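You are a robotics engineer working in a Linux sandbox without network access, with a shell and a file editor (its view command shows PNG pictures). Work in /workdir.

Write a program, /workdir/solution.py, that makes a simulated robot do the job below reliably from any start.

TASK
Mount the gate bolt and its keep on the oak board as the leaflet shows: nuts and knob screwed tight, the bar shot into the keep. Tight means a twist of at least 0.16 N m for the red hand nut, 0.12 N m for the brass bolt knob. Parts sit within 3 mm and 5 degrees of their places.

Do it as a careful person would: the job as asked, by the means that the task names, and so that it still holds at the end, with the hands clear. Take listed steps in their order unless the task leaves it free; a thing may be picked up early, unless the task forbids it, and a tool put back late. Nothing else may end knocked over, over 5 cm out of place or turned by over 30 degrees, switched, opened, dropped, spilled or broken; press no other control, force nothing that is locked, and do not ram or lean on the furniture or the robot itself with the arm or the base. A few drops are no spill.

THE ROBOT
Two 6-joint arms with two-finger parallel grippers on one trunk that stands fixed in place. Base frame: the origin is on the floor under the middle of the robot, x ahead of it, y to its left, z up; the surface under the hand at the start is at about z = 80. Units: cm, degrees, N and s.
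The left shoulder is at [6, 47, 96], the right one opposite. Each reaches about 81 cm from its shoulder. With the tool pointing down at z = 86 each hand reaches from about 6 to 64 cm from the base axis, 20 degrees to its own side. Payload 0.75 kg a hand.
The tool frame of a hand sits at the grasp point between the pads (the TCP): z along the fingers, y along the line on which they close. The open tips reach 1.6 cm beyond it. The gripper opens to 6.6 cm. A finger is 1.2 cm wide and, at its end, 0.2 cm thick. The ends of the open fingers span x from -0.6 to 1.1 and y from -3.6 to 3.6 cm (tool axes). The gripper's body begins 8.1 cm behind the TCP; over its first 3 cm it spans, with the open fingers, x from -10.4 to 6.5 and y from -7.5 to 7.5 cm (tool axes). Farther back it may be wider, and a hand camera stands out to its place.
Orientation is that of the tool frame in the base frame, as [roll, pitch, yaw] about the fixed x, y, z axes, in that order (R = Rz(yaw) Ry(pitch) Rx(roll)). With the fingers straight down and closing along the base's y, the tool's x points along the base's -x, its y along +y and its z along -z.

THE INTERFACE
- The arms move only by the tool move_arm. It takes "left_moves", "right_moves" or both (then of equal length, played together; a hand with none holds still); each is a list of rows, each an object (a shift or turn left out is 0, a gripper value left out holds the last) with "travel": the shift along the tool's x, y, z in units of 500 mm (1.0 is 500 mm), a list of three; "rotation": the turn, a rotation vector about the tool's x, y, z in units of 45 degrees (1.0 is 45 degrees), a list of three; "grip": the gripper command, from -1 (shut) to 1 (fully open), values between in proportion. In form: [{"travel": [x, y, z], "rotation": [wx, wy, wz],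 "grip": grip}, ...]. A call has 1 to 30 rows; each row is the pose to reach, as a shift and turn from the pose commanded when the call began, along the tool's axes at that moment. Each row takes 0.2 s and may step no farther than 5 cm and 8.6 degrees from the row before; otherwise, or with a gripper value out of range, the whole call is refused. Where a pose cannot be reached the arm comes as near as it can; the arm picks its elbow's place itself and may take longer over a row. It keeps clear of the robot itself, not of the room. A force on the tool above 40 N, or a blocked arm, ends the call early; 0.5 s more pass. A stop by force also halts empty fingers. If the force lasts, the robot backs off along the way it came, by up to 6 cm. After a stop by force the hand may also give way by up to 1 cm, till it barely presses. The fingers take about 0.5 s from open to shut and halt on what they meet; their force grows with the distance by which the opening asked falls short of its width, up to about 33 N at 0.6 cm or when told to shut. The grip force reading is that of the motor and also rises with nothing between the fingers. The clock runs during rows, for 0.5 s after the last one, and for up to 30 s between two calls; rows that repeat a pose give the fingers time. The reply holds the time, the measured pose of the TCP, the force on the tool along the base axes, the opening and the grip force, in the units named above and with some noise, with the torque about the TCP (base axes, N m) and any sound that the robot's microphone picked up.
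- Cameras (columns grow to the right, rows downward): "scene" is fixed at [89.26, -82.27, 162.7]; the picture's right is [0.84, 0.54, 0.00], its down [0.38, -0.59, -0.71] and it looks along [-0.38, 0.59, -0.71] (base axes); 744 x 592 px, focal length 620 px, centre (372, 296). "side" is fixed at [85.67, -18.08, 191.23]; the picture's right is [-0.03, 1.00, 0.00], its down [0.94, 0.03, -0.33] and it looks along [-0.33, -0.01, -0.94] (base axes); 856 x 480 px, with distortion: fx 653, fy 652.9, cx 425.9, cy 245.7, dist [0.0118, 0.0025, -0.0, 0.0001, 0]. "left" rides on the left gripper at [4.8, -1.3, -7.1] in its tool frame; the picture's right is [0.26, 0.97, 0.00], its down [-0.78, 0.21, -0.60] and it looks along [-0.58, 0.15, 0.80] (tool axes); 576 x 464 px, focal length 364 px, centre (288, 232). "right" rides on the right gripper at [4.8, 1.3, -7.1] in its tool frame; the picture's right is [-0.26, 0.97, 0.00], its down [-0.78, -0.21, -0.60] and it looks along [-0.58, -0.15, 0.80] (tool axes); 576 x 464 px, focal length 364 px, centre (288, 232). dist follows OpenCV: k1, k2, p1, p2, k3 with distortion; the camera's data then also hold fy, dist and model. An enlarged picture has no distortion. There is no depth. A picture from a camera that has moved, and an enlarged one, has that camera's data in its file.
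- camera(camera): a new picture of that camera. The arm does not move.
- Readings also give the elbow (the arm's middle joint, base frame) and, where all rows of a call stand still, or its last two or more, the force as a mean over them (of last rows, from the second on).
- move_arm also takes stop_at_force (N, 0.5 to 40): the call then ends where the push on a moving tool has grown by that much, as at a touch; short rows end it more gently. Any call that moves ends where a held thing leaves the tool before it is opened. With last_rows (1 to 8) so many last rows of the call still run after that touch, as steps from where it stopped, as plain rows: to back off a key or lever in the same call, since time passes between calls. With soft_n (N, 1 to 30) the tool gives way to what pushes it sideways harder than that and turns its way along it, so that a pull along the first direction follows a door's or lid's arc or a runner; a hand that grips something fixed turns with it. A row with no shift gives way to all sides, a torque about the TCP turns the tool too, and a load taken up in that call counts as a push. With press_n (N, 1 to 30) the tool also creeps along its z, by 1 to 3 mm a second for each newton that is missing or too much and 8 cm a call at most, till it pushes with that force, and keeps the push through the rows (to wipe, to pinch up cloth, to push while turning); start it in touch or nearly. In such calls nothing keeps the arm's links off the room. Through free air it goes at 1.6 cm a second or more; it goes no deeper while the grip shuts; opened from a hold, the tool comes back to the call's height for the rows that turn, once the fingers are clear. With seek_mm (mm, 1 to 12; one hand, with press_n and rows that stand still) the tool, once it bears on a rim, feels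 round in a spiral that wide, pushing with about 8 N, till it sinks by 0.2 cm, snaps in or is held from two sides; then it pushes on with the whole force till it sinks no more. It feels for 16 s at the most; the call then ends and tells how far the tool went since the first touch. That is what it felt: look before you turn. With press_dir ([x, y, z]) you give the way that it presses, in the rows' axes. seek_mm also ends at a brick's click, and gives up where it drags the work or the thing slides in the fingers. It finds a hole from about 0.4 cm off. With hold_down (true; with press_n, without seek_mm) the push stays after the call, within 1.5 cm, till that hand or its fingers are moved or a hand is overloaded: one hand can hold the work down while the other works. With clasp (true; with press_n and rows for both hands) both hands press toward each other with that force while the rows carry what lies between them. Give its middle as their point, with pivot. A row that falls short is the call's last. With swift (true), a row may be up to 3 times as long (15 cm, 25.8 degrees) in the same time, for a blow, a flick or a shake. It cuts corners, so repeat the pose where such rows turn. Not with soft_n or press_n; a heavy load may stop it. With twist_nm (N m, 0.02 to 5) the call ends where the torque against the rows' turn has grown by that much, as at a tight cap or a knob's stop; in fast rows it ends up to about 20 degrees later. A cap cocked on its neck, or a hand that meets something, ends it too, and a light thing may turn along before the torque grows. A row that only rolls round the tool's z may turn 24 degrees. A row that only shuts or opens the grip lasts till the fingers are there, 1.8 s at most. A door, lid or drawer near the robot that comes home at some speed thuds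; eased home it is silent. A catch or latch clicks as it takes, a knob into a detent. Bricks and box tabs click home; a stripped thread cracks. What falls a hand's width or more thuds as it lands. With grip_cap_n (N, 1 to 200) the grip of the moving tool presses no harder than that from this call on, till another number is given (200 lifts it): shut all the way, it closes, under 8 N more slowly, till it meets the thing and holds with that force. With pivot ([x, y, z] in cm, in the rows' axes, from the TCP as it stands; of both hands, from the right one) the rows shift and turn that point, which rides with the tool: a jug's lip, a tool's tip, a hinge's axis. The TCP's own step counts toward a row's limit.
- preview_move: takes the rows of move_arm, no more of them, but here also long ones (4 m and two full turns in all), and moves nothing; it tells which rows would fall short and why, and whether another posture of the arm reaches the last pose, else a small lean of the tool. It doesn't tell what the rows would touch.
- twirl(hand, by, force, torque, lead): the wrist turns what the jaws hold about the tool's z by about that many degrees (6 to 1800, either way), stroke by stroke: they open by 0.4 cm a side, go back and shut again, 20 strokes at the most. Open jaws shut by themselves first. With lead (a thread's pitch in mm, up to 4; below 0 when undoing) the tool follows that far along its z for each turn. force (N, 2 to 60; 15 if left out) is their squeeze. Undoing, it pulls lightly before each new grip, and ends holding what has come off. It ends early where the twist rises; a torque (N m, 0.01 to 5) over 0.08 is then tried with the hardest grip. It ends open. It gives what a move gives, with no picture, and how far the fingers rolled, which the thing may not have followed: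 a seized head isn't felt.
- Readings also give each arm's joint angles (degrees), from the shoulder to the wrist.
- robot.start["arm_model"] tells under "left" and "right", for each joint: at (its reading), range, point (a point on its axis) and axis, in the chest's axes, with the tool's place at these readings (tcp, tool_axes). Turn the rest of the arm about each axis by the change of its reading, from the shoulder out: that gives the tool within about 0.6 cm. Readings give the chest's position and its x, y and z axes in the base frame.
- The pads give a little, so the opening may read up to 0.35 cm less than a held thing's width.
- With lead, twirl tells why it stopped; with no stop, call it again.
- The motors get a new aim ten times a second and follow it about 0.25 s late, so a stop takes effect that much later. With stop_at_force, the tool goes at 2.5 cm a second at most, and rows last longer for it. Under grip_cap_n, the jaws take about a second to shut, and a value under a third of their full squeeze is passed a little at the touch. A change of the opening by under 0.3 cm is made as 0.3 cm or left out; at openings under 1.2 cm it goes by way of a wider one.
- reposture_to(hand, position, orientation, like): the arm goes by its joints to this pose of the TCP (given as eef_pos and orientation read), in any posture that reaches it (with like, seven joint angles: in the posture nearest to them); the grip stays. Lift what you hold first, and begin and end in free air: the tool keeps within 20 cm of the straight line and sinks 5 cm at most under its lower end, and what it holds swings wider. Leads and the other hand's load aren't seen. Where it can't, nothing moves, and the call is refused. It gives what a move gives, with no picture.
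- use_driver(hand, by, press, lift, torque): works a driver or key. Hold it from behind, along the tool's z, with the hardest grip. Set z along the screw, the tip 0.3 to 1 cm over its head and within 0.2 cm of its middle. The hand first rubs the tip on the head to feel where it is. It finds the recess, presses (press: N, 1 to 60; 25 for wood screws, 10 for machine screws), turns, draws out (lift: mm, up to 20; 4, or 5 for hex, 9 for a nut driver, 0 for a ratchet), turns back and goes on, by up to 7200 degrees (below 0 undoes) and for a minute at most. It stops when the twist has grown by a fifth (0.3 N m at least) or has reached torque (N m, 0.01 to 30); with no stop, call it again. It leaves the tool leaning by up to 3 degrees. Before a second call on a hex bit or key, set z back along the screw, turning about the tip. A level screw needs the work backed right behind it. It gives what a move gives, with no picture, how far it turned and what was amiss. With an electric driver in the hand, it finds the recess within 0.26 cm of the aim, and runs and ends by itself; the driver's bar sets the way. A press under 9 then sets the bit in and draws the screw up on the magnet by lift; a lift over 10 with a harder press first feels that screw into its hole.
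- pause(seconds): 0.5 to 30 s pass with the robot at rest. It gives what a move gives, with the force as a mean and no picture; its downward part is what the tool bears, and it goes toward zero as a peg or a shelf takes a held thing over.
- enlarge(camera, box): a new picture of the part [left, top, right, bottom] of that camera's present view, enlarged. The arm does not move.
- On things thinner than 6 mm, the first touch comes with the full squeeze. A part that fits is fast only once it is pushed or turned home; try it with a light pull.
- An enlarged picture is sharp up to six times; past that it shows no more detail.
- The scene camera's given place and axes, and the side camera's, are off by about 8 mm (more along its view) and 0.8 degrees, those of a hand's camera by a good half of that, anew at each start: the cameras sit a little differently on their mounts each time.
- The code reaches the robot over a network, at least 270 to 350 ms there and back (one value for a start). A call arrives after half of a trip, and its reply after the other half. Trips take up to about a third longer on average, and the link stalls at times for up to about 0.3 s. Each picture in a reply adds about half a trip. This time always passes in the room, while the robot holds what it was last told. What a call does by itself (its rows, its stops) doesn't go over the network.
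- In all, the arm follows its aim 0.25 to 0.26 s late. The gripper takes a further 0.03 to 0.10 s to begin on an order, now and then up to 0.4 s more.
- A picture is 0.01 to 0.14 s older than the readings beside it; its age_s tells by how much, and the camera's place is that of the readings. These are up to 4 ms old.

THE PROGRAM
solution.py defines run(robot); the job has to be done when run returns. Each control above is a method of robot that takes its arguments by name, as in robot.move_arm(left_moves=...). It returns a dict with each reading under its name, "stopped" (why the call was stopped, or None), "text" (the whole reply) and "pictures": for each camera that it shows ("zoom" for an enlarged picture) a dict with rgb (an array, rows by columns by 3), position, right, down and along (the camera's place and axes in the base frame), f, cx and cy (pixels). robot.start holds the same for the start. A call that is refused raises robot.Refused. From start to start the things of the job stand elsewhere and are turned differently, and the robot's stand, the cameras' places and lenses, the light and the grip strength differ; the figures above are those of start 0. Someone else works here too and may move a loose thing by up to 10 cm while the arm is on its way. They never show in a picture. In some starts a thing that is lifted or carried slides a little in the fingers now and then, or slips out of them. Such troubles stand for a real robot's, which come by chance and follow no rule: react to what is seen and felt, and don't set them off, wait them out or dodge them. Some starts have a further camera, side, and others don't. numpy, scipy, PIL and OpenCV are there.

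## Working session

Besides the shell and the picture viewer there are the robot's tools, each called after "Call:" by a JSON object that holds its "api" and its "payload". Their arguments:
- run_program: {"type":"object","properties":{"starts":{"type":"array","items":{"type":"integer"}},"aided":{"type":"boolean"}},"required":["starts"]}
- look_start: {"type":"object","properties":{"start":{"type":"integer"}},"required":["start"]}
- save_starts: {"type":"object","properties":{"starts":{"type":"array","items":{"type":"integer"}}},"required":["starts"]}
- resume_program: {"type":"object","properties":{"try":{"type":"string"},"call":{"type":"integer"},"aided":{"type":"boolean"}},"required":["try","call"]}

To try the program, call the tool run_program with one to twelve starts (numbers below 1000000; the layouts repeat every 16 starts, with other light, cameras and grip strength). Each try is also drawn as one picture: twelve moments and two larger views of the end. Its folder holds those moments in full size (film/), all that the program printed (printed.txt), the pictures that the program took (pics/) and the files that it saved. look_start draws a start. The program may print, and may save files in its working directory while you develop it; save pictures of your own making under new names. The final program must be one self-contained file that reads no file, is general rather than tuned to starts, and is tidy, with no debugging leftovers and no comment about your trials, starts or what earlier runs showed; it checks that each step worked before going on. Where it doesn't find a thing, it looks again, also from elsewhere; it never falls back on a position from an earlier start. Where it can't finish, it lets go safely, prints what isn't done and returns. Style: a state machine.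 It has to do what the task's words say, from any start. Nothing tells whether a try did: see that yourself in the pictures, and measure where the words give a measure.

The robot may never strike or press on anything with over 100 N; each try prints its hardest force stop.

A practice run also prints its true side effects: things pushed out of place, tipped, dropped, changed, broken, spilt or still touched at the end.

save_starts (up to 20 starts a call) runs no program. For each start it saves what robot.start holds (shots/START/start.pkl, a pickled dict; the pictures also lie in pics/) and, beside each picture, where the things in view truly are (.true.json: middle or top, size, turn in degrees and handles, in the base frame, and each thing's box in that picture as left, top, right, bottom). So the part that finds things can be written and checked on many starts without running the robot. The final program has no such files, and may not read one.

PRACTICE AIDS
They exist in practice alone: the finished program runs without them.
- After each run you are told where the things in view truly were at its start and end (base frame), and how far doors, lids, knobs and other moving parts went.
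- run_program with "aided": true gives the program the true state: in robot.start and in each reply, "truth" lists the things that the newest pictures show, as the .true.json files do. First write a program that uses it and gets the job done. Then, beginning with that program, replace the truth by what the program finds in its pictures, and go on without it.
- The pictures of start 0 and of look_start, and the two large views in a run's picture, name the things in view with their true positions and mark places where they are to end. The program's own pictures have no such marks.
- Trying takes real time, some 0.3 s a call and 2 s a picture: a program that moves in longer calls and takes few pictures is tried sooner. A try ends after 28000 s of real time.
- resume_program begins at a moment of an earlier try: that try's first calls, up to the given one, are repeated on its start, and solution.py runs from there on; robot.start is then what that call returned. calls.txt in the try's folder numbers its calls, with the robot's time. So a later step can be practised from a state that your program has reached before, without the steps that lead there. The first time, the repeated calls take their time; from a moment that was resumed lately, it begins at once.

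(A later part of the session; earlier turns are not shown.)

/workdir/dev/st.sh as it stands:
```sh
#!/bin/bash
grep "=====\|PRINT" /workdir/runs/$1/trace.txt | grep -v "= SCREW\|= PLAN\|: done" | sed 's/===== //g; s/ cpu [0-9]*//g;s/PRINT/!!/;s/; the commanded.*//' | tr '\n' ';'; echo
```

```bash
cd /workdir; cat dev/src/80_job.py
```

```text
# ---------------------------------------------------------------- the job

class State(Enum):
    CALIBRATE = auto()
    SURVEY = auto()
    REVIEW = auto()
    PLAN = auto()
    PICK = auto()
    RELAY = auto()
    HAND_OVER = auto()
    SEAT = auto()
    CHECK = auto()
    SCREW = auto()
    RESTORE = auto()
    TIGHTEN = auto()
    INSERT = auto()
    SHOOT = auto()
    INSPECT = auto()
    SLIDE = auto()
    RECOVER = auto()
    GIVE_UP = auto()
    DONE = auto()


def around(xy, radius, heights):
    return np.array([[xy[0] + x, xy[1] + y, z] for x in (-radius, radius) for y in (-radius, radius) for z in heights])


class Job:
    """Each state is a method of the same name that returns the next state."""

    SETBACKS = 7  # allowed for each step
    RUNNING_GRIP = 22.0

    def __init__(self, robot):
        self.bench = Bench()
        self.hands = Hands(robot, self.bench)
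        self.state, self.todo, self.step = State.CALIBRATE, list(STEPS), STEPS[0]
        self.arm = self.choice = None
        self.doubted = None  # the present part at a pose on the oak board where it may have been left
        self.surveys = self.setbacks = self.plans = self.strokes = self.inspections = 0

    def advance(self):
        try:
            self.state = getattr(self, self.state.name.lower())()
        except Setback as setback:
            print(f"{self.step.name}, {self.state.name.lower()}: {setback}")
            self.setbacks += 1
            self.state = State.RECOVER if self.setbacks <= self.SETBACKS else State.GIVE_UP

    def planner(self, step=None):
        return Planner(self.bench, self.hands.arms, step or self.step)

    def finish_step(self):
        print(f"{self.step.name}: done")
        self.todo.remove(self.step)
        self.setbacks = self.plans = self.strokes = 0
        self.doubted = None
        return State.PLAN

    def doubt(self, why):
        """The present part no longer counts as mounted, until a look from elsewhere shows that it is."""
        self.doubted = self.bench.mounted.pop(self.step.name)
        raise Setback(f"the {self.step.kind.name} {why}")

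    def marks(self):
        """Points on the oak board that show where the present part has to go."""
        kind, place = self.step.kind, self.step.place
        if kind is BAR:
            guide = around((REAR_GUIDE + 0.5, 0), 1.0, (SHEET, GUIDE_TOP))
            return np.vstack([guide, around((REAR_GUIDE + 1, 0), 3, [0])])
        if kind is KNOB:
            return around(self.bench.mounted["bar"].T[:2, 3], 0.6, [BAR_Z + 0.65])
        studs = {PLATE: STUDS[:2], KEEP: [STUDS[2], (KEEP_X, 2)], NUT: [place[:2, 3]]}[kind]
        return np.vstack([around(xy, 0.35, (SHEET, STUD_TOP)) for xy in studs])

    def calibrate(self):
        return self.survey(calibrate=True)

    def survey(self, calibrate=False):
        calibrate = calibrate or any(arm.mount is arm.given_mount for arm in self.hands.arms)
        self.surveys += 1
        views, matches = self.hands.look_round(self.surveys - 1, calibrate)
        if matches < 40:
            raise Setback("too little of the table is seen to check the arms against")
        missed = self.bench.survey(views, [step.kind for step in self.todo if step.name not in self.bench.mounted])
        if OAK in missed:
            raise Setback("the oak board is not found")
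        return State.REVIEW if self.doubted and self.step.name not in self.bench.mounted else State.PLAN

    def review(self):
        """Looks closely whether the present part is on the oak board after all."""
        step, bench, part = self.step, self.bench, self.doubted
        self.hands.hover(self.arm, part.corners, 90 * (self.setbacks % 3 - 1))
        if not self.is_in_place(part):
            return State.PLAN
        bench.mounted[step.name], self.doubted = part, None
        bench.loose = [thing for thing in bench.loose if thing.kind is not step.kind
                       or thing.kind is NUT and np.linalg.norm(thing.middle - bench.on_oak(step.name).middle) > 2]
        return self.finish_step() if step.kind in (PLATE, KEEP) else State.PLAN

    def plan(self):
        if not self.todo:
            return State.INSPECT
        self.step, self.plans = self.todo[0], self.plans + 1
        if self.plans > 12:
            self.plans = 0
            raise Setback("no headway")
        if self.step.name in self.bench.mounted:
            return State.SHOOT if self.step.kind is BAR else State.SCREW
        things = [thing for thing in self.bench.loose if thing.kind is self.step.kind]
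        self.choice = self.planner().fetch(things)
        if not self.choice:
            raise Setback(f"the {self.step.kind.name} is {'out of reach' if things else 'not found'}")
        self.arm = self.choice.arm
        return State.PICK

    def pick(self):
        arm, pick, thing, kind = self.arm, self.choice, self.choice.thing, self.step.kind
        self.hands.park(self.hands.other(arm))
        self.hands.travel(arm, thing.T @ pick.T @ shift(0, 0, -HOVER))
        view, planned = arm.look(thing.corners, 2.5), thing.T @ pick.T
        ground = shift(*thing.middle[:2], max(TABLE, thing.corners[:, 2].min() - 0.4))
        T, share = recognise(kind, [thing.T] + [ground @ rest for rest in kind.rests if kind is NUT], view)
        if share < 0.85 * kind.sure:
            self.bench.refuted.append(thing)
            raise Setback(f"the {kind.name} is not where it was")
        thing.T = self.bench.rested(kind, alike(kind, T, thing.T), view)
        if kind is BAR and hole_depth(thing.T, [view]) < UNSEEN:
            thing.T = hole_up(thing.T, [view])
        change = difference(thing.T @ pick.T @ shift(PAD), planned @ shift(PAD))
        if np.linalg.norm(change[:3]) > 1.2 or np.linalg.norm(change[3:]) > 7:
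            return State.PLAN
        arm.jaws(pick.grip.opening)
        self.hands.grasp(arm, thing, pick, view, lying=True)
        self.bench.loose.remove(thing)
        arm.slide_to(shift(0, 0, HOVER / 2) @ arm.T, 0.8)
        self.hands.sight_held(arm)
        self.doubted = None
        if pick.spot is not None:
            return State.RELAY
        return State.HAND_OVER if pick.grip.use == GIVE else State.INSERT if kind is BAR else State.SEAT

    def relay(self):
        self.hands.set_down(self.arm, self.choice.spot)
        return State.PLAN

    def offer(self, giver, taker):
        """Holds the part out to the other hand, which looks at it; returns it, the way to take it and the picture."""
        kind = self.step.kind
        _, meeting = self.planner().meeting(giver, inv(giver.held.T), giver.grip.opening)
        if not meeting:
            raise Setback("the hands cannot meet")
        place, take = meeting
        self.hands.park(taker)
        self.hands.travel(giver, place @ inv(giver.held.T))
        self.hands.sight_held(giver)
        thing = Thing(kind, giver.load)
        self.hands.travel(taker, thing.T @ take.T @ shift(0, 0, -HOVER))
        view = taker.look(thing.corners, 2.0)
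        T, share = recognise(as_offered(kind), [thing.T], view)
        if share < 0.7 * kind.sure:
            raise Setback(f"the {kind.name} is not seen in the other hand")
        thing.T = alike(kind, T, thing.T)
        return thing, take, view

    def hand_over(self):
        giver, taker, kind = self.arm, self.hands.other(self.arm), self.step.kind
        faces = [giver.held.T @ turn(roll * X) for roll in ((0, 180, 90, -90) if kind is BAR else (0,))]
        for giver.held.T in [T for T in faces if kind is not BAR or T[2, 2] > -0.5]:
            thing, take, view = self.offer(giver, taker)
            if kind is not BAR or hole_depth(thing.T, [view]) >= UNSEEN:
                break
        else:
            raise Setback("the bar's hole is not seen")
        taker.jaws(take.grip.opening)
        self.hands.grasp(taker, thing, take, view, lying=False)
        self.hands.let_go(giver, 1.8, HOVER)
        self.hands.park(giver)
        self.hands.sight_held(taker)
        self.arm = taker
        return State.INSERT if kind is BAR else State.SEAT

    def place_of(self, step):
        """Where a part belongs on the oak board, as the parts under it really lie."""
        return shift(*self.bench.mounted["bar"].T[:2, 3], step.place[2, 3]) if step.kind is KNOB else step.place

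    def arc(self, arm, grip=None):
        first, last = self.planner().arc(arm, grip or SCREWING[self.step.kind])
        if first - last < 30:
            raise Setback("there is no room to turn the hand")
        return first, last

    def first_stroke(self, arm):
        """The spin at which the held part meets its place, and by how much it is then screwed."""
        G = inv(arm.held.T)
        if not self.step.thread:
            return self.planner().mounting(arm, G, arm.grip.opening)[1], 0
        if angle(G[:3, 2], -Z) > 22:
            raise Setback(f"the {self.step.kind.name} has tipped in the fingers")
        first, last = self.arc(arm, replace(arm.grip, T=G))
        stroke = min(first - last - 8, 360 if angle(G[:3, 2], -Z) < 4 else 110)
        return turn((first + last + stroke) / 2 * Z), stroke

    def seat(self):
        arm, step, bench, hands = self.arm, self.step, self.bench, self.hands
        depth = step.entry - step.thread if step.thread else 0.5
        for aside in (0 * X, 0 * X, 0.15 * X, -0.15 * X, 0.15 * Y, -0.15 * Y):
            spin, stroke = self.first_stroke(arm)
            T = bench.oak.T @ self.place_of(step) @ spin @ inv(arm.held.T)
            hands.travel(arm, hands.vantage(arm, T, apply(bench.oak.T, self.marks())))
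            views = hands.sight_oak(arm, self.marks())
            if step.kind is KNOB:
                bench.refit("bar", views, (0.3, 0.05, 0.01, 0.01, 0.01, 0.2), CLOSE_SPANS[1:])
            hands.sight_marks(views, self.marks())
            arm.slide_to(bench.oak.T @ self.place_of(step) @ shift(0, 0, step.entry + 0.8) @ spin @ inv(arm.held.T))
            hands.sight_held(arm)
            hands.sight_marks(hands.glance(arm, self.marks()), self.marks())
            goal = bench.oak.T @ self.place_of(step) @ shift(aside) @ spin
            self.doubted = Thing(step.kind, self.place_of(step) @ shift(0, 0, max(0, step.thread - PITCH)))
            past = hands.lower(arm, goal, step.entry, depth)
            if self.start_thread(goal, past - depth, stroke) if stroke else past > 0.2 and hands.is_down(arm, goal):
                break
            arm.slide_to(shift(0, 0, goal[2, 3] + step.entry + 1 - arm.load[2, 3]) @ arm.T, 0.5, learn=False)
        else:
            raise Setback(f"the {step.kind.name} does not go on")
        if step.thread:
            bench.mounted[step.name], self.doubted, arm.held = self.doubted, None, None
            if angle(arm.T[:3, 2], -Z) > 4:
                hands.let_go(arm)
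            return State.SCREW
        if step.kind is PLATE:
            self.make_room(arm)
        hands.let_go(arm, 1.0)
        return State.CHECK

    def start_thread(self, goal, deeper, stroke):
        """Turns the held part if it stands where its thread begins, or that much deeper; true if the thread took."""
        arm, T = self.arm, self.arm.load
        if not -0.3 < deeper < 0.4 or np.linalg.norm((T - goal)[:2, 3]) > 0.4 or angle(T[:3, 2], Z) > 9:
            return False
        self.hands.wind(arm, pose(swing(T[:3, 2], Z) @ T[:3, :3], T[:3, 3]), stroke, 2.5)
        return self.hands.is_fast(arm, self.marks())

    def is_in_place(self, part):
        """Whether the hand's camera shows the present part as it is meant to be on the oak board."""
        step, bench, kind = self.step, self.bench, self.step.kind
        found = bench.mounted[step.name] = Thing(kind, part.T)
        sigma = (0.1, 0.1, 0.3, 0.5, 0.5, 0.01) if step.thread else (0.3, 0.3, 0.5, 3, 3, 2)
        try:
            views = self.hands.sight_oak(self.arm, part.corners, step.name)
            self.hands.sight_marks(views, self.marks(), step.name)
            share = bench.refit(step.name, views, sigma, CLOSE_SPANS)
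        finally:
            del bench.mounted[step.name]
        if kind not in (PLATE, KEEP):
            return share > 0.5
        off = difference(found.T, part.T)
        return share > 0.42 and np.linalg.norm(off[:3]) < 0.45 and np.linalg.norm(off[3:]) < 5

    def check(self):
        """Looks whether the plate or the keep lies flat on its studs."""
        part = Thing(self.step.kind, self.step.place)
        if not self.is_in_place(part):
            raise Setback(f"the {part.kind.name} does not seem to lie in its place")
        self.bench.mounted[self.step.name] = part
        return self.finish_step()

    def make_room(self, arm):
        """Draws the oak board a little away from the leaflet if a hand could hardly turn the keep's nut there."""
        oak, was = self.bench.oak, self.bench.oak.T
        for distance in (0, 1.5, 2.0, 2.5):
            oak.T = was @ shift(-distance, 0, 0)
            first, last = self.planner(STEPS[4]).arc(self.hands.arms[0], SCREWING[NUT])
            if first - last >= 150:
                break
        if distance:
            self.bench.home = oak.T[:3, 3]
            arm.slide_to(shift(oak.T[:3, 3] - was[:3, 3]) @ arm.T, 0.3, learn=False)

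    def regrip(self, spin, force):
        """Takes hold of the part that is being screwed, at that spin of the hand; returns the part's pose."""
        arm, step, bench, hands, grip = self.arm, self.step, self.bench, self.hands, SCREWING[self.step.kind]
        part = bench.mounted[step.name]

        def place():
            return bench.oak.T @ shift(part.T[:3, 3]) @ turn(spin * Z)

        far = np.linalg.norm(arm.miss(place() @ grip.T, PAD)[:3]) > 1.5
        arm.held = None
        arm.jaws(grip.opening)
        arm.realign()
        if far:
            hands.travel(arm, place() @ grip.T @ shift(0, 0, -3))
        else:
            arm.roll(arm.joints_for(place() @ grip.T)[5] - arm.q[5])
        views = hands.sight_oak(arm, part.corners, step.name)
        if bench.refit(step.name, views, (0.1, 0.1, 0.3, 0.5, 0.5, 0.01), CLOSE_SPANS[1:]) < 0.8 * step.kind.sure:
            self.doubt("is not seen on its thread")
        if step.kind is KNOB:
            bench.mounted["bar"].T = shift(part.T[0, 3], 0, BAR_Z)
        if not far and np.linalg.norm(arm.miss(place() @ grip.T, PAD)[:2]) > 1.0:
            hands.back_off(arm, 4.0)
            return self.regrip(spin, force)
        try:
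            hands.close_in(arm, place() @ grip.T, grip, force)
        except Setback:
            self.doubt("is not felt on its thread")
        return place()

    def screw(self):
        step = self.step
        if self.arm.opening:
            arcs = [(self.planner().arc(arm, SCREWING[step.kind]), arm) for arm in self.hands.arms]
            self.arm = max(arcs, key=lambda found: found[0][0] - found[0][1] + 60 * (found[1] is self.arm))[1]
            self.hands.park(self.hands.other(self.arm))
        first, last = self.arc(self.arm)
        T = self.regrip(first, self.RUNNING_GRIP)
        self.strokes += (first - last) / 360
        if self.strokes > step.thread / PITCH + 5:
            self.strokes = 0
            raise Setback(f"the {step.kind.name} does not get tight")
        tight = self.hands.wind(self.arm, T, first - last - 5, 1.5)
        part = self.bench.mounted[step.name]
        part.T = shift(0, 0, 0 if tight else -PITCH * (first - last) / 360) @ part.T
        if not tight:
            return State.SCREW
        self.hands.let_go(self.arm)
        return State.RESTORE if step.kind is NUT and np.linalg.norm(self.bench.way_home()) > 1.8 else State.TIGHTEN

    def restore(self):
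        """Draws the oak board back to its place by the nut, since screwing makes it creep."""
        arm, oak = self.arm, self.bench.oak
        self.regrip(np.mean(self.arc(arm)), 200)
        start, way = arm.T, self.bench.way_home()
        arm.slide_to(shift(way) @ start, 0.3, learn=False)
        arm.slide_to(shift(-0.15 * unit(way)) @ arm.T, 0.3, learn=False)  # so that the arm does not spring on
        oak.T = shift((arm.T - start)[:3, 3] * [1, 1, 0]) @ oak.T
        self.hands.let_go(arm)
        return State.TIGHTEN

    def tighten(self):
        step, arm = self.step, self.arm
        first, last = self.arc(arm)
        T, turned = self.regrip(first, 200), 0
        while arm.twist < step.torque:
            turned += 2.5 if arm.twist > 0.06 else 5
            if turned > min(45, first - last):
                return State.SCREW
            arm.follow([arm.joints_for(T @ shift(0, 0, -0.1) @ turn(-turned * Z) @ SCREWING[step.kind].T)], False, 4.0)
        height = self.bench.mounted[step.name].T[2, 3] - step.place[2, 3]
        self.hands.let_go(arm)
        if height > 0.3:
            raise Setback(f"the {step.kind.name} is tight but stands {height:.1f} cm too high")
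        self.bench.mounted[step.name].T = self.place_of(step)
        return self.finish_step()

    def channel(self, x):
        """The bar's pose in the guides with its middle at x on the oak board. Once through the rear guide its
        nose is kept down on the plate, where it cannot miss the next one's height."""
        through = ramp(x, GATES[0] + 2, GATES[1] - 2)
        nose = self.bench.on_oak("bolt plate").T @ shift(x + 8.5 - PLATE_X, 0, BAR_Z + 0.08 * (1 - through))
        return nose @ turn(0.8 * through * Y) @ shift(-8.5, 0, 0)

    def bar_x(self, arm):
        return (inv(self.bench.oak.T) @ arm.load)[0, 3]

    def feed(self, arm, gate):
        """Takes the held bar's nose into a guide; if it pushes the board along instead, it is aimed otherwise."""
        nose = apply(arm.held.T, 8.5 * X)
        first = gate == GATES[0]
        aims = [shift(aside) for aside in (0 * Y, 0 * Y, 0.25 * Z, 0.25 * Y, -0.25 * Y, -0.25 * Z)] if first else [
            turn(tilt) for tilt in (0 * Y, 0.8 * Y, 0.5 * Y + 1.6 * Z, 0.5 * Y - 1.6 * Z)]
        for aim in aims:
            arm.slide_to(self.channel(gate - 0.6) @ aim @ inv(arm.held.T), 0.5, learn=first)
            self.hands.watch_bar(arm)
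            T, along = self.channel(gate - 0.3) @ aim @ inv(arm.held.T), self.bench.oak.T[:3, 0]
            arm.settle(T, nose, along, 0.06 if first else 0.12, 0.25)
            T = shift(1.4 * along) @ T
            arm.slide_to(T, 0.2, learn=False)
            short = arm.miss(T, PAD)[:3] @ along
            if short > 0.2:
                arm.slide_to(shift(min(short, 0.8) * along) @ T, 0.2, learn=False)
            self.hands.watch_bar(arm)
            if self.bar_x(arm) > gate + 0.7:
                return
        arm.slide_to(self.channel(gate - 1.5) @ inv(arm.held.T), 0.5)
        raise Setback("the bar does not go into the guide")

    def glide(self, arm, end):
        """Slides the held bar along its guides; false if it takes the board with it instead."""
        for x in np.linspace(self.bar_x(arm), end, 2 + int(max(0, end - self.bar_x(arm)) / 2.5))[1:]:
            arm.slide_to(self.channel(x) @ inv(arm.held.T), 0.4, learn=False)
            self.hands.watch_bar(arm)
            if self.bar_x(arm) < x - 1:
                return False
        return True

    def push(self, arm):
        """Slides the held bar on as far as the hand can go with it."""
        self.hands.align_scene(arm)
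        end = self.planner().farthest(arm, inv(arm.held.T), arm.grip.width, self.bar_x(arm))
        for gate in GATES[GATES + 0.7 > self.bar_x(arm)]:
            if end < gate + 1.1:
                end = min(end, gate - 0.5)
                break
            if self.bar_x(arm) < gate - 3.5 and not self.glide(arm, gate - 2.5):
                return
            self.feed(arm, gate)
        self.glide(arm, end)

    def insert(self):
        arm, bench, hands = self.arm, self.bench, self.hands
        arm.held.T = alike(BAR, arm.held.T, inv(arm.grip.T))
        T = self.channel(BAR_BALANCED - 1) @ inv(arm.held.T)
        hands.travel(arm, hands.vantage(arm, T, apply(bench.oak.T, self.marks()), (4.5, 6)))
        hands.sight_oak(arm, self.marks())
        arm.slide_to(shift(0, 0, 3.5) @ self.channel(BAR_START - 0.8) @ inv(arm.held.T))
        hands.sight_held(arm)
        arm.slide_to(self.channel(BAR_START - 0.8) @ inv(arm.held.T), 0.8)
        hands.sight_held(arm)
        try:
            self.push(arm)
            if self.bar_x(arm) < BAR_HELD:
                raise Setback("the hand cannot take the bar far enough")
        except Setback:
            self.withdraw(arm)
            raise
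        bench.mounted["bar"] = Thing(BAR, bar_at_rest(self.bar_x(arm)))
        hands.let_go(arm)
        return State.SHOOT

    def withdraw(self, arm):
        """Draws the bar back out of the guide. Unless it is seen to come out, it counts as being in there."""
        bench, x = self.bench, self.bar_x(arm)
        bench.mounted["bar"] = Thing(BAR, bar_at_rest(x))
        if arm.width > 0.5:
            arm.slide_to(shift(min(0, BAR_START - 1 - x) * bench.oak.T[:3, 0]) @ arm.T, 0.4)
            self.hands.sight_oak(arm, self.marks(), "bar")
        if self.bar_x(arm) < GATES[0]:
            del bench.mounted["bar"]

    def refit_bar(self, views):
        """Measures where the bar lies in the guides; returns how far along the oak board its middle is."""
        bar, sigma = self.bench.mounted["bar"], (0.5, 0.1, 0.1, 0.1, 2, 1)
        if bar.T[0, 3] > GATES[1] + 0.7:
            bar.T, sigma = shift(bar.T[0, 3], 0, BAR_Z), (0.5, 0.05, 0.01, 0.01, 0.01, 0.3)
        if self.bench.refit("bar", views, sigma, (0.8,) + CLOSE_SPANS) < 0.8 * BAR.sure:
            self.doubt("is not seen in the guides")
        return bar.T[0, 3]

    def sight_bar(self, arm):
        points = apply(self.bench.mounted["bar"].T, [[-8.5, 0, 0], [1, 0, 0]])
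        return self.refit_bar(self.hands.sight_oak(arm, points, "bar"))

    def shoot(self):
        bench, hands, bar = self.bench, self.hands, self.bench.mounted["bar"]
        self.strokes += 1
        if self.strokes > 7:
            self.strokes = 0
            raise Setback("the bar does not go home")
        x = bar.T[0, 3]
        pick = self.planner().pushing(BAR_ENDS, x) if x < GATES[2] - 1.7 else None
        pick = pick or self.planner().pushing(BAR_NUDGES, x)
        if not pick:
            raise Setback("the bar's end is out of reach")
        arm, grip = pick.arm, pick.grip
        self.arm = arm
        hands.park(hands.other(arm))
        arm.jaws(arm.WIDEST)
        hands.travel(arm, bench.on_oak("bar").T @ grip.T @ shift(0, 0, -3.5))
        if self.sight_bar(arm) < BAR_X - 0.5:
            T = bench.on_oak("bar").T
            arm.jaws(grip.opening)
            if grip.width:
                hands.close_in(arm, T @ grip.T, grip)
                T = flat(T, bench.oak.T @ shift(0, 0, BAR_Z)) if bar.T[0, 3] > REAR_GUIDE else T
                arm.held, arm.grip = Thing(BAR, gripped(BAR, inv(arm.T) @ T)), grip
                self.push(arm)
                bar.T = bar_at_rest(self.bar_x(arm))
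                hands.let_go(arm)
            else:
                P = placed(grip.T, hand_balls(0.0, arm.sign, FINE))
                slack = -8.5 - P[np.abs(P[:, 2]) < 0.55, 0].max()
                arm.slide_to(T @ shift(slack - 0.5, 0, 0) @ grip.T, 0.8)
                arm.settle(T @ shift(slack - 0.4, 0, 0) @ grip.T, PAD, T[:3, 0], 0.08)
                way = min(BAR_X + 0.1, max(bar.T[0, 3], GATES[2]) + 1.8) - bar.T[0, 3]
                arm.slide_to(T @ shift(slack + way, 0, 0) @ grip.T, 0.25)
                bar.T = shift((inv(bench.oak.T) @ arm.T @ inv(grip.T))[0, 3] - slack, 0, BAR_Z)
                arm.slide_to(shift(-0.5 * T[:3, 0]) @ arm.T)
                arm.jaws(arm.WIDEST)
                hands.back_off(arm, 3.5)
            self.sight_bar(arm)
        return self.finish_step() if bar.T[0, 3] > BAR_X - 0.55 else State.SHOOT

    def inspect(self):
        """Looks the finished work over, and goes back to what is not in its place."""
        arm, bench, hands = self.arm, self.bench, self.hands
        self.inspections += 1
        points = np.vstack([thing.corners for thing in bench.mounted.values()])
        hands.hover(arm, points)
        views = hands.sight_oak(arm, points, "bar")
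        hands.sight_marks(views, points, "bar")
        for step in (step for step in STEPS if step.kind is not BAR):
            if bench.refit(step.name, views, (0.2, 0.1, 0.03, 0.3, 0.3, 0.5), CLOSE_SPANS) < 0.8 * step.kind.sure:
                print(f"{step.name}: not plainly seen in the last look")
        off = bench.mounted["knob"].T[0, 3] - BAR_X
        bench.mounted["bar"].T = shift(BAR_X + off, 0, BAR_Z)
        if abs(off) > 0.13 and self.inspections < 5:
            return State.SLIDE
        if abs(off) > 0.3:
            print(f"not done: the bar is {abs(off):.1f} cm from its place")
        for arm in hands.arms:
            hands.park(arm)
        return State.DONE

    def slide(self):
        """Moves the bar to its place by its knob."""
        arm, bench = self.arm, self.bench
        off = bench.mounted["bar"].T[0, 3] - BAR_X
        self.regrip(np.mean(self.arc(arm)), self.RUNNING_GRIP)
        goal = shift(-off * bench.oak.T[:3, 0]) @ arm.T
        arm.slide_to(goal, 0.2, learn=False)
        arm.settle(goal, PAD, within=0.06)
        for name in ("bar", "knob"):
            bench.mounted[name].T = shift(-off, 0, 0) @ bench.mounted[name].T
        self.hands.let_go(arm)
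        return State.INSPECT

    def carries(self, arm):
        """Whether the hand holds a part that is surely free of the oak board."""
        if not arm.held or arm.width < 0.5 or self.step.name in self.bench.mounted:
            return False
        threading = self.step.thread and self.doubted
        return not threading or np.linalg.norm((self.bench.oak.T @ self.doubted.T - arm.load)[:3, 3]) > 0.45

    def free_hands(self):
        """Gets both hands clear of the work, and sets down what they hold."""
        for arm in self.hands.arms:
            if not self.carries(arm):
                self.hands.let_go(arm, 1.0 * (arm.opening < 0.1), 4.0 * (arm.T[2, 3] < TABLE + 20))
        for arm in self.hands.arms:
            if arm.held:
                self.hands.park(self.hands.other(arm))
                arm.slide_to(shift(0, 0, 2) @ arm.T)
                self.hands.set_down(arm, self.spare_spot(arm))
                self.doubted = None

    def spare_spot(self, arm):
        """Where the held part can be laid down: as it lay before, or else with the hand pointing down."""
        taken, grip = self.choice.thing, replace(arm.grip, T=inv(arm.held.T))
        hand = taken.T @ self.choice.T
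        if grip.use == MOUNT:  # the knob cannot stand on its tip
            hand = shift(taken.middle) @ DOWN @ turn(-40 * (taken.kind is KNOB) * Y)
        thing = Thing(taken.kind, hand @ arm.held.T)
        thing.T = shift(0, 0, taken.corners[:, 2].min() - thing.corners[:, 2].min()) @ thing.T
        pick = self.planner().relay(thing, [Pick(arm, thing, np.eye(4), grip)], self.hands.room(arm), False)[1]
        return pick.spot if pick else thing.T

    def recover(self):
        self.free_hands()
        self.todo = [step for step in STEPS if step in self.todo or step.name not in self.bench.mounted]
        return State.SURVEY

    def give_up(self):
        try:
            self.free_hands()
            for arm in self.hands.arms:
                self.hands.park(arm)
        except Setback as setback:
            print(f"could not clear the hands: {setback}")
        print("not done:", ", ".join(step.name for step in self.todo) or "the last look over the work")
        return State.DONE


def run(robot):
    job = Job(robot)
    while job.state is not State.DONE:
        job.advance()
```

```bash
cd /workdir; cat runs/041_start68/printed.txt | tail -20; dev/st.sh 041_start68 | tail -60
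```

```text
[866] knob, tighten: the knob is tight but stands 0.3 cm too high
end 2038s todo 0 cpu 58 rss 305
[762 0s] SEAT knob;[853 1810s] TIGHTEN knob;[866 1833s] !! knob, tighten: the knob is tight but stands 0.3 cm too high;[866 1833s] RECOVER knob;[870 1839s] SURVEY knob;[928 1967s] TIGHTEN knob;[941 1988s] INSPECT knob;[946 1998s] SLIDE knob;[959 2026s] INSPECT knob;
```

```bash
cd /workdir; cat dev/src/70_hands.py
```

```text
# ---------------------------------------------------------------- handling

# Where each hand looks from: x, y to its own side, z, yaw to its own side, lean.
OUTLOOKS = [(17, 24, 112, 0, 0), (18, 4, 111, -10, 0), (31, 2, 107, -20, 0), (30, 12, 107, 55, 0), (40, 8, 105, 0, 12),
            (42, 22, 110, 0, 8), (30, 18, 111, 0, 0), (40, 35, 110, 0, 8), (26, 36, 112, 20, 0)]


class Hands:
    """Both arms at work over the bench."""

    def __init__(self, robot, bench):
        self.robot, self.bench, self.arms = robot, bench, [Arm(robot, side) for side in ("right", "left")]
        self.scene = View(robot.start["pictures"]["scene"])

    def other(self, arm):
        return self.arms[1 - self.arms.index(arm)]

    def room(self, arm, but=None, clutter=()):
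        other = self.other(arm)
        held = Thing(other.held.kind, other.load).boxes if other.held else []
        return Room([*self.bench.boxes(but), *held, *clutter], other.bulk(other.q, other.width))

    def travel(self, arm, T):
        """Swings the arm to a pose, rising on the way as far as it takes to clear all things."""
        arm.realign()
        room, t = self.room(arm, clutter=self.bench.clutter()), np.linspace(0, 1, 25)[:, None]
        line = arm.q + t * (arm.joints_for(T) - arm.q)
        hump = np.sin(np.pi / 2 * np.minimum(1, 4 * np.minimum(t, 1 - t))) * [0, -1, 0, 0, 1, 0]
        P = arm.held.corners if arm.held else PAD[None]
        load = np.vstack([np.c_[P.mean(0) + k * (P - P.mean(0)), np.zeros(len(P))] for k in (1, 0.6, 0.2)])
        way = t[:, 0] * (np.linalg.norm(T[:3, 3] - arm.T[:3, 3]) + np.ptp(line[:, 5]) / 8)
        routes = []
        for rise in (0, 3, 6, 10, 15, 22):
            route = np.clip(line + rise * hump, arm.chain.low + 0.5, arm.chain.high - 0.5)
            gaps = np.array([room.gaps(np.vstack([arm.bulk(q, arm.width), placed(arm.chain.forward(q), load)])).min()
                             for q in route])
            needed = np.minimum(2.5, np.minimum(gaps[0] + 0.3 * way, gaps[-1] + 0.3 * way[::-1]) - 0.3)
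            routes.append(((needed - gaps).max(), route))
            if routes[-1][0] <= 0:
                break
        path = arm.paced(min(routes, key=lambda r: r[0])[1], 2.4 if arm.held else 3.2)
        arm.follow(path + path[-1:])

    def park(self, arm):
        T = pointing_down((15, 30 * arm.sign, 113))
        if np.linalg.norm(arm.miss(T)) > 8:
            self.travel(arm, T)

    def look_round(self, variation, calibrate=False):
        """Pictures of the whole bench from both hands; each variation looks from other places."""
        views, k = [], variation % 4
        for arm in self.arms:
            self.park(arm)
        for arm in self.arms:
            if arm.opening < arm.WIDEST:
                arm.jaws(arm.WIDEST)
            for i, (x, y, z, yaw, lean) in enumerate(OUTLOOKS[:9 if arm.sign > 0 or variation else 7]):
                y, z, yaw = y + (0, 3, 1, 5)[k], z - (0, 1, 4, 2)[k], yaw + (0, 20, -20, 40)[k]
                self.travel(arm, pose(rot(-lean * Y), (x, y * arm.sign, z)) @ pointing_down((0, 0, 0), yaw * arm.sign))
                if calibrate and i >= 2 and arm.mount is arm.given_mount:
                    measure_mount(arm)
                views.append(arm.look())
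            self.park(arm)
        for view in views:
            view.arm.mask_fingers(view)
        return views, min(measure_joints(self.arms, views))

    def cover_load(self, arm, view):
        for part in arm.held.boxes if arm.held else []:
            signs = ROD_CORNERS if arm.held.kind in ROUND else BOX_CORNERS
            view.cover(corners([part], view.T @ inv(arm.mount), signs), 0.008 * view.f)
        return view

    def vantage(self, arm, T, points, heights=(3, 5)):
        """A pose near T from which the camera sees these points past the fingers and what they hold."""
        room, lens, options = self.room(arm), arm.lens, []
        across = unit(T[:3, 1] * [1, 1, 0])
        for x, y, z in itertools.product((0, -2.5, 2.5, 5), (0, -4, 4, -7, 7), heights):
            A = shift(x * np.cross(across, -Z) + y * across + z * Z) @ T
            lens.T, lens.width = A @ arm.mount, arm.width
            arm.mask_fingers(lens)
            hidden = 1 - self.cover_load(arm, lens).shows(points).mean()
            options.append((10 * hidden + 0.3 * np.linalg.norm([x, y, z]), A))
        return cheapest([cost for cost, _ in options], lambda i: (
            options[i][0] + 0.3 * strain(arm, options[i][1], arm.width, room, 0.0), options[i][1]))[1]

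    def hover(self, arm, points, yaw=0):
        """Takes the open hand to where it sees these points on the oak board from above, at about that yaw."""
        points, room = apply(self.bench.oak.T, points), self.room(arm)
        poses = {aside: pointing_down((*points.mean(0)[:2], self.bench.oak.T[2, 3] + 6), yaw + aside)
                 for aside in range(-180, 180, 30)}
        T = poses[min(poses, key=lambda aside: strain(arm, poses[aside], arm.WIDEST, room) + abs(aside) / 60)]
        self.park(self.other(arm))
        arm.jaws(arm.WIDEST)
        self.travel(arm, self.vantage(arm, T, points, (3, 6)))

    def glance(self, arm, points):
        """The hand's whole view, and an enlarged one of these points on the oak board."""
        return [self.cover_load(arm, view) for view in (arm.look(), arm.look(apply(self.bench.oak.T, points), 1.5))]

    def sight_oak(self, arm, points, but=None):
        """Measures the oak board's pose, most exactly near these points on it; returns the pictures.
        Its height and its level are changed only as far as the pictures plainly show them."""
        oak, views = self.bench.oak, self.glance(arm, points)
        sights, frame = [(self.bench.assembly(but), view) for view in views], shift(np.mean(points, 0))
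        level = pose(swing(oak.T[:3, 2], Z) @ oak.T[:3, :3], apply(oak.T, frame[:3, 3])) @ inv(frame)
        firm, loose = (1, 1, 0.01, 0.06, 0.06, 3), (1, 1, 0.3, 0.6, 0.6, 3)
        fits = [fit(sights, oak.T, sigma, spans, level, frame)
                for sigma in (firm, loose) for spans in (CLOSE_SPANS, (1.2, 0.8) + CLOSE_SPANS)]
        T, share = surest(fits[:2] + [(T, share - 0.04) for T, share in fits[2:]])
        if share < 0.5:
            starts = [oak.T @ frame @ shift(x, y, 0) @ turn(yaw * Z) @ inv(frame)
                      for x, y in ((0, 0), (1.2, 0), (-1.2, 0), (0, 1.2), (0, -1.2)) for yaw in (0, -9, 9)]
            T, share = surest([(T, share)] + [fit(sights, start, loose, (1.2, 0.8) + CLOSE_SPANS, frame=frame)
                                              for start in starts])
        if share < 0.4:
            raise Setback("the oak board is not where it was")
        oak.T = T
        return views

    def sight_marks(self, views, marks, but=None):
        """Shifts the oak board's pose a little, until it is where the pictures show it: as a whole, and then
        what lies close to these marks."""
        oak, sigma, frame = self.bench.oak, (0.12, 0.12, 0.01, 0.01, 0.01, 0.8), shift(np.mean(marks, 0))
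        for near in (None, marks):
            sights = [(self.bench.assembly(but, near), view) for view in views]
            T, share = fit(sights, oak.T, sigma, CLOSE_SPANS[1:] + (0.07,), frame=frame)
            if share > 0.4:
                oak.T = T

    def sight_held(self, arm):
        """Measures how the part sits in the fingers."""
        held = arm.held
        if abs(arm.width - arm.grip.width + 0.12) > 0.33:
            raise Setback(f"the {arm.side} hand has no proper hold on the {held.kind.name}")
        view = arm.look(apply(arm.T, held.corners))
        view.T, frame = arm.mount, inv(held.T) @ shift(PAD)
        sigma, last = (0.4, 0.08, 0.3, 4 if arm.grip.width > 5 else 1.5, 6, 1.5), held.T
        if held.kind is BAR:  # its shiny faces show too little of their depth and their roll
            sigma, last = (0.3, 0.015, 0.03, 0.05, 0.7, 0.3), gripped(BAR, held.T)
        if held.kind in ROUND:
            sigma, last = (0.4, 0.08, 0.3, 0.6, 6, 0.6), gripped(held.kind, held.T)

        def from_slip(x=0, z=0, tilt=0):
            start = shift(PAD + [x, 0, z]) @ turn(tilt * Y) @ shift(-PAD) @ last
            T, share = fit_close(held.kind, [view], start, sigma, CLOSE_SPANS, frame)
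            if held.kind is KNOB:  # seen end on, its bare outline would fit too easily
                share = 0.5 + (share - 0.5) * min(1, edge_points(KNOB.shape, T, view)[4].sum() / 80)
            return T, share - 0.01 * bool(tilt) - 0.06 * bool(x or z)

        end_on = held.kind is KNOB and arm.grip.use == MOUNT
        T, share = surest(from_slip(tilt=tilt) for tilt in (range(-24, 25, 6) if end_on else [0]))
        if share < max(0.6, held.kind.sure):
            slips = itertools.product([0] if held.kind is BAR else (-0.6, 0, 0.6), (0, 0.5), (-28, -14, 0, 14, 28))
            T, share = surest([(T, share), *itertools.starmap(from_slip, slips)])
        if share < (0.6 if held.kind is BAR else 0.7) * held.kind.sure:
            raise Setback(f"the {held.kind.name} is not seen in the {arm.side} hand")
        held.T = T
        return view

    def overview(self, arm, shifts):
        """A picture from the fixed camera, and the oak board's pose in it, sought at these shifts from the known."""
        oak, half = self.bench.oak, self.scene.size / 8
        middle = np.clip(self.scene.project(apply(oak.T, -5 * X)), half, self.scene.size - half)
        box = [int(round(v)) for v in np.r_[middle - half, middle + half]]
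        view = View(self.robot.enlarge(camera="scene", box=box)["pictures"]["zoom"])
        view.T = self.scene.T
        arm.mask_fingers(view, own=False)
        for *middle, radius in arm.bulk(arm.q, arm.width):
            view.cover(middle + radius * ROD_CORNERS[:, :2] @ view.T[:3, :2].T)
        sights, sigma = [(self.bench.assembly("bar"), view)], (1, 1, 0.01, 0.01, 0.01, 2)
        T, share = surest(fit(sights, oak.T @ shift(*xy, 0), sigma, (1.2, 0.8) + CLOSE_SPANS[:4]) for xy in shifts)
        if share < 0.35:
            raise Setback("the fixed camera does not show the oak board")
        return view, flat(T, oak.T)

    def align_scene(self, arm):
        """Sets the fixed camera's pose so that it sees the oak board where the arm knows it to be."""
        _, T = self.overview(arm, itertools.product((0, -1.7, 1.7), repeat=2))
        self.scene.T = self.bench.oak.T @ inv(T) @ self.scene.T

    def watch_bar(self, arm):
        """Sets the oak board's pose by the bar in the hand, as the fixed camera shows the two.
        The bar's ends are mostly hidden, so along its length the arm's readings count."""
        oak, sigma = self.bench.oak, (0.01, 0.3, 0.01, 0.01, 0.01, 0.5)
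        view, seen = self.overview(arm, ((0, 0), (1.2, 0)))
        oak.T = seen
        T, share = surest(self.bench.fit_part("bar", BAR, arm.load @ shift(aside * Y), [view], sigma, CLOSE_SPANS[1:])
                          for aside in (0, -0.4, 0.4))
        if share > 0.45:
            D = inv(arm.load) @ flat(T, arm.load)
            oak.T = flat(arm.load @ inv(pose(D[:3, :3], D[1, 3] * Y)) @ inv(arm.load) @ seen, seen)
        if (inv(oak.T) @ arm.load)[0, 3] > GATES[0] + 0.9:  # the guide holds the two in line
            oak.T = oak.T @ shift(0, -apply(inv(arm.load) @ oak.T, [REAR_GUIDE + 1, 0, BAR_Z])[1], 0)
        self.scene.T = oak.T @ inv(seen) @ self.scene.T

    def close_in(self, arm, T, grip, force=200):
        """Brings the open fingers the last short way to the pose T and shuts them."""
        near = T @ shift(0, 0, -0.8)
        if np.linalg.norm(arm.miss(T, PAD)[:3]) > 1.2:
            arm.slide_to(near, 0.8)
            arm.settle(near, PAD, T[:3, 2], 0.08, 0.4)
        arm.slide_to(T, 0.4, learn=False)
        if np.linalg.norm(arm.miss(T, PAD)[:3]) > 0.12:
            arm.trim(T, PAD, T[:3, 2], 0.05)
        if np.linalg.norm(arm.miss(T, PAD)[:3]) > 0.4:
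            arm.settle(T, PAD, T[:3, 2], 0.2)
        arm.jaws(0, force)
        if abs(arm.width - grip.width + 0.12) > 0.33:
            raise Setback(f"the {arm.side} hand closed to {arm.width:.1f} cm, not on {grip.width:.1f} cm")

    def grasp(self, arm, thing, pick, view, lying):
        """Takes a part of which a first picture has been taken from behind the grip."""
        kind = thing.kind
        arm.slide_to(thing.T @ pick.T @ shift(0, 0, -2.5))
        views, sigma = [view, arm.look(thing.corners)], 0.5 * np.array((kind if lying else as_offered(kind)).sigma)
        T, share = fit_close(kind, views, thing.T, sigma, CLOSE_SPANS)
        if share < kind.sure:  # it may have shifted between the two pictures
            latest, its_share = fit_close(kind, views[1:], thing.T, sigma, CLOSE_SPANS)
            T, share = (latest, its_share) if its_share > share + 0.1 else (T, share)
        if share < 0.75 * kind.sure:
            raise Setback(f"the {kind.name} is not where it was")
        thing.T = self.bench.rested(kind, alike(kind, T, thing.T), view) if lying else alike(kind, T, thing.T)
        target = thing.T @ pick.T
        self.close_in(arm, target, pick.grip)
        arm.held, arm.grip = Thing(kind, gripped(kind, inv(arm.T) @ thing.T)), pick.grip

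    def let_go(self, arm, gap=1.4, back=4.0):
        arm.held = None
        arm.jaws(arm.width + gap)
        self.back_off(arm, back)

    def back_off(self, arm, back):
        """Draws the hand back along the fingers, as far as the arm reaches."""
        for share in (1, 0.6, 0.3):
            T = arm.T @ shift(0, 0, -back * share)
            if arm.chain.solve(T, 1.0) is not None:
                return arm.slide_to(T)

    def set_down(self, arm, spot):
        """Puts the held part down loose, feeling for the ground."""
        self.travel(arm, shift(0, 0, 3) @ spot @ inv(arm.held.T))
        with contextlib.suppress(Setback):
            self.sight_held(arm)
        T = spot @ inv(arm.held.T)
        arm.slide_to(shift(0, 0, 0.6) @ T)
        for depth in (0.25, 0.55, 0.9):
            arm.slide_to(shift(0, 0, -depth) @ T, 0.3, learn=False)
            if arm.miss(shift(0, 0, -depth) @ T, PAD)[2] < -0.2:
                break
        self.bench.loose.append(Thing(arm.held.kind, levelled(arm.held.kind, arm.load)))
        self.let_go(arm)

    def lower(self, arm, goal, entry, depth):
        """Lowers the held part over its goal till it is that deep past the entry; returns how far past the entry
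        it is then seen. If it bears on the rim, it feels round in a spiral."""
        def at(height, aside=0j):
            return shift(aside.real, aside.imag, height) @ goal @ inv(arm.held.T)

        def sunk():
            self.sight_held(arm)
            return entry + goal[2, 3] - arm.load[2, 3]

        arm.slide_to(at(entry + 0.35), 0.8)
        arm.settle(at(entry + 0.25), arm.held.T[:3, 3], within=0.04, slack=0.12)
        arm.slide_to(at(entry - depth), 0.2, learn=False)
        arm.follow([arm.joints_for(at(entry - depth))] * 3, False, press=2.0)
        past = sunk()
        if past > 0.4 * depth or past < -0.4 or angle(arm.load[:3, 2], Z) > (8 if arm.held.kind in ROUND else 12):
            return past
        turns = np.linspace(0, 3, 27)
        spiral = min(0.28, 1.5 * depth) * np.minimum(turns / 2.5, (3 - turns) / 0.5) * np.exp(2j * np.pi * turns)
        heights = entry - past - np.interp(turns, (0, 2.5, 3), (0.05, 0.1, depth))
        arm.follow([arm.joints_for(at(*step)) for step in zip(heights, spiral)], False, press=1.5)
        return sunk()

    def sight_move(self, arm, marks, move, but=None):
        """How much of a move that the hand has just made the oak board has gone along with."""
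        oak, frame = self.bench.oak.T, shift(np.mean(marks, 0))
        sights = [(self.bench.assembly(but), view) for view in self.glance(arm, marks)]
        sigma = np.r_[0.05 + 0.2 * np.abs(move @ oak[:3, :3]), 0.3, 0.3, 0.5]
        T, _ = surest([fit(sights, shift(part * move) @ oak, sigma, CLOSE_SPANS[2:], frame=frame)
                       for part in (0, 0.35, 0.7)])
        return ((T - oak) @ frame)[:3, 3]

    def is_fast(self, arm, marks):
        """Tries the held part with a light pull. The oak board may come up with it, so the pictures have to tell."""
        self.sight_marks(self.glance(arm, marks), marks)
        rest = arm.T
        arm.slide_to(shift(0, 0, 0.9) @ rest, 0.25, learn=False)
        rise = (arm.T - rest)[:3, 3]
        fast = (rise - self.sight_move(arm, marks, rise))[2] < 0.35
        if fast:
            arm.slide_to(rest, 0.3, learn=False)
        return fast

    def is_down(self, arm, goal):
        """Presses the held part lightly onto its goal; true if it is seen to get there."""
        arm.slide_to(shift(0, 0, -0.15) @ goal @ inv(arm.held.T), 0.3, learn=False)
        self.sight_held(arm)
        return arm.load[2, 3] - goal[2, 3] < 0.6

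    def wind(self, arm, T, degrees, press):
        """Turns a gripped part, now at T, clockwise by that much, pressing on it; true if it met its seat."""
        G, angles = inv(T) @ arm.T, np.linspace(2, degrees, int(degrees / 8) + 2)
        for leg in np.array_split(angles, len(angles) // 31 + 1):
            path = [arm.joints_for(T @ shift(0, 0, -0.05 - PITCH * a / 360) @ turn(-a * Z) @ G) for a in leg]
            if arm.follow(path, False, press, twist_nm=0.07) or arm.twist > 0.13:
                return True
        return False
```

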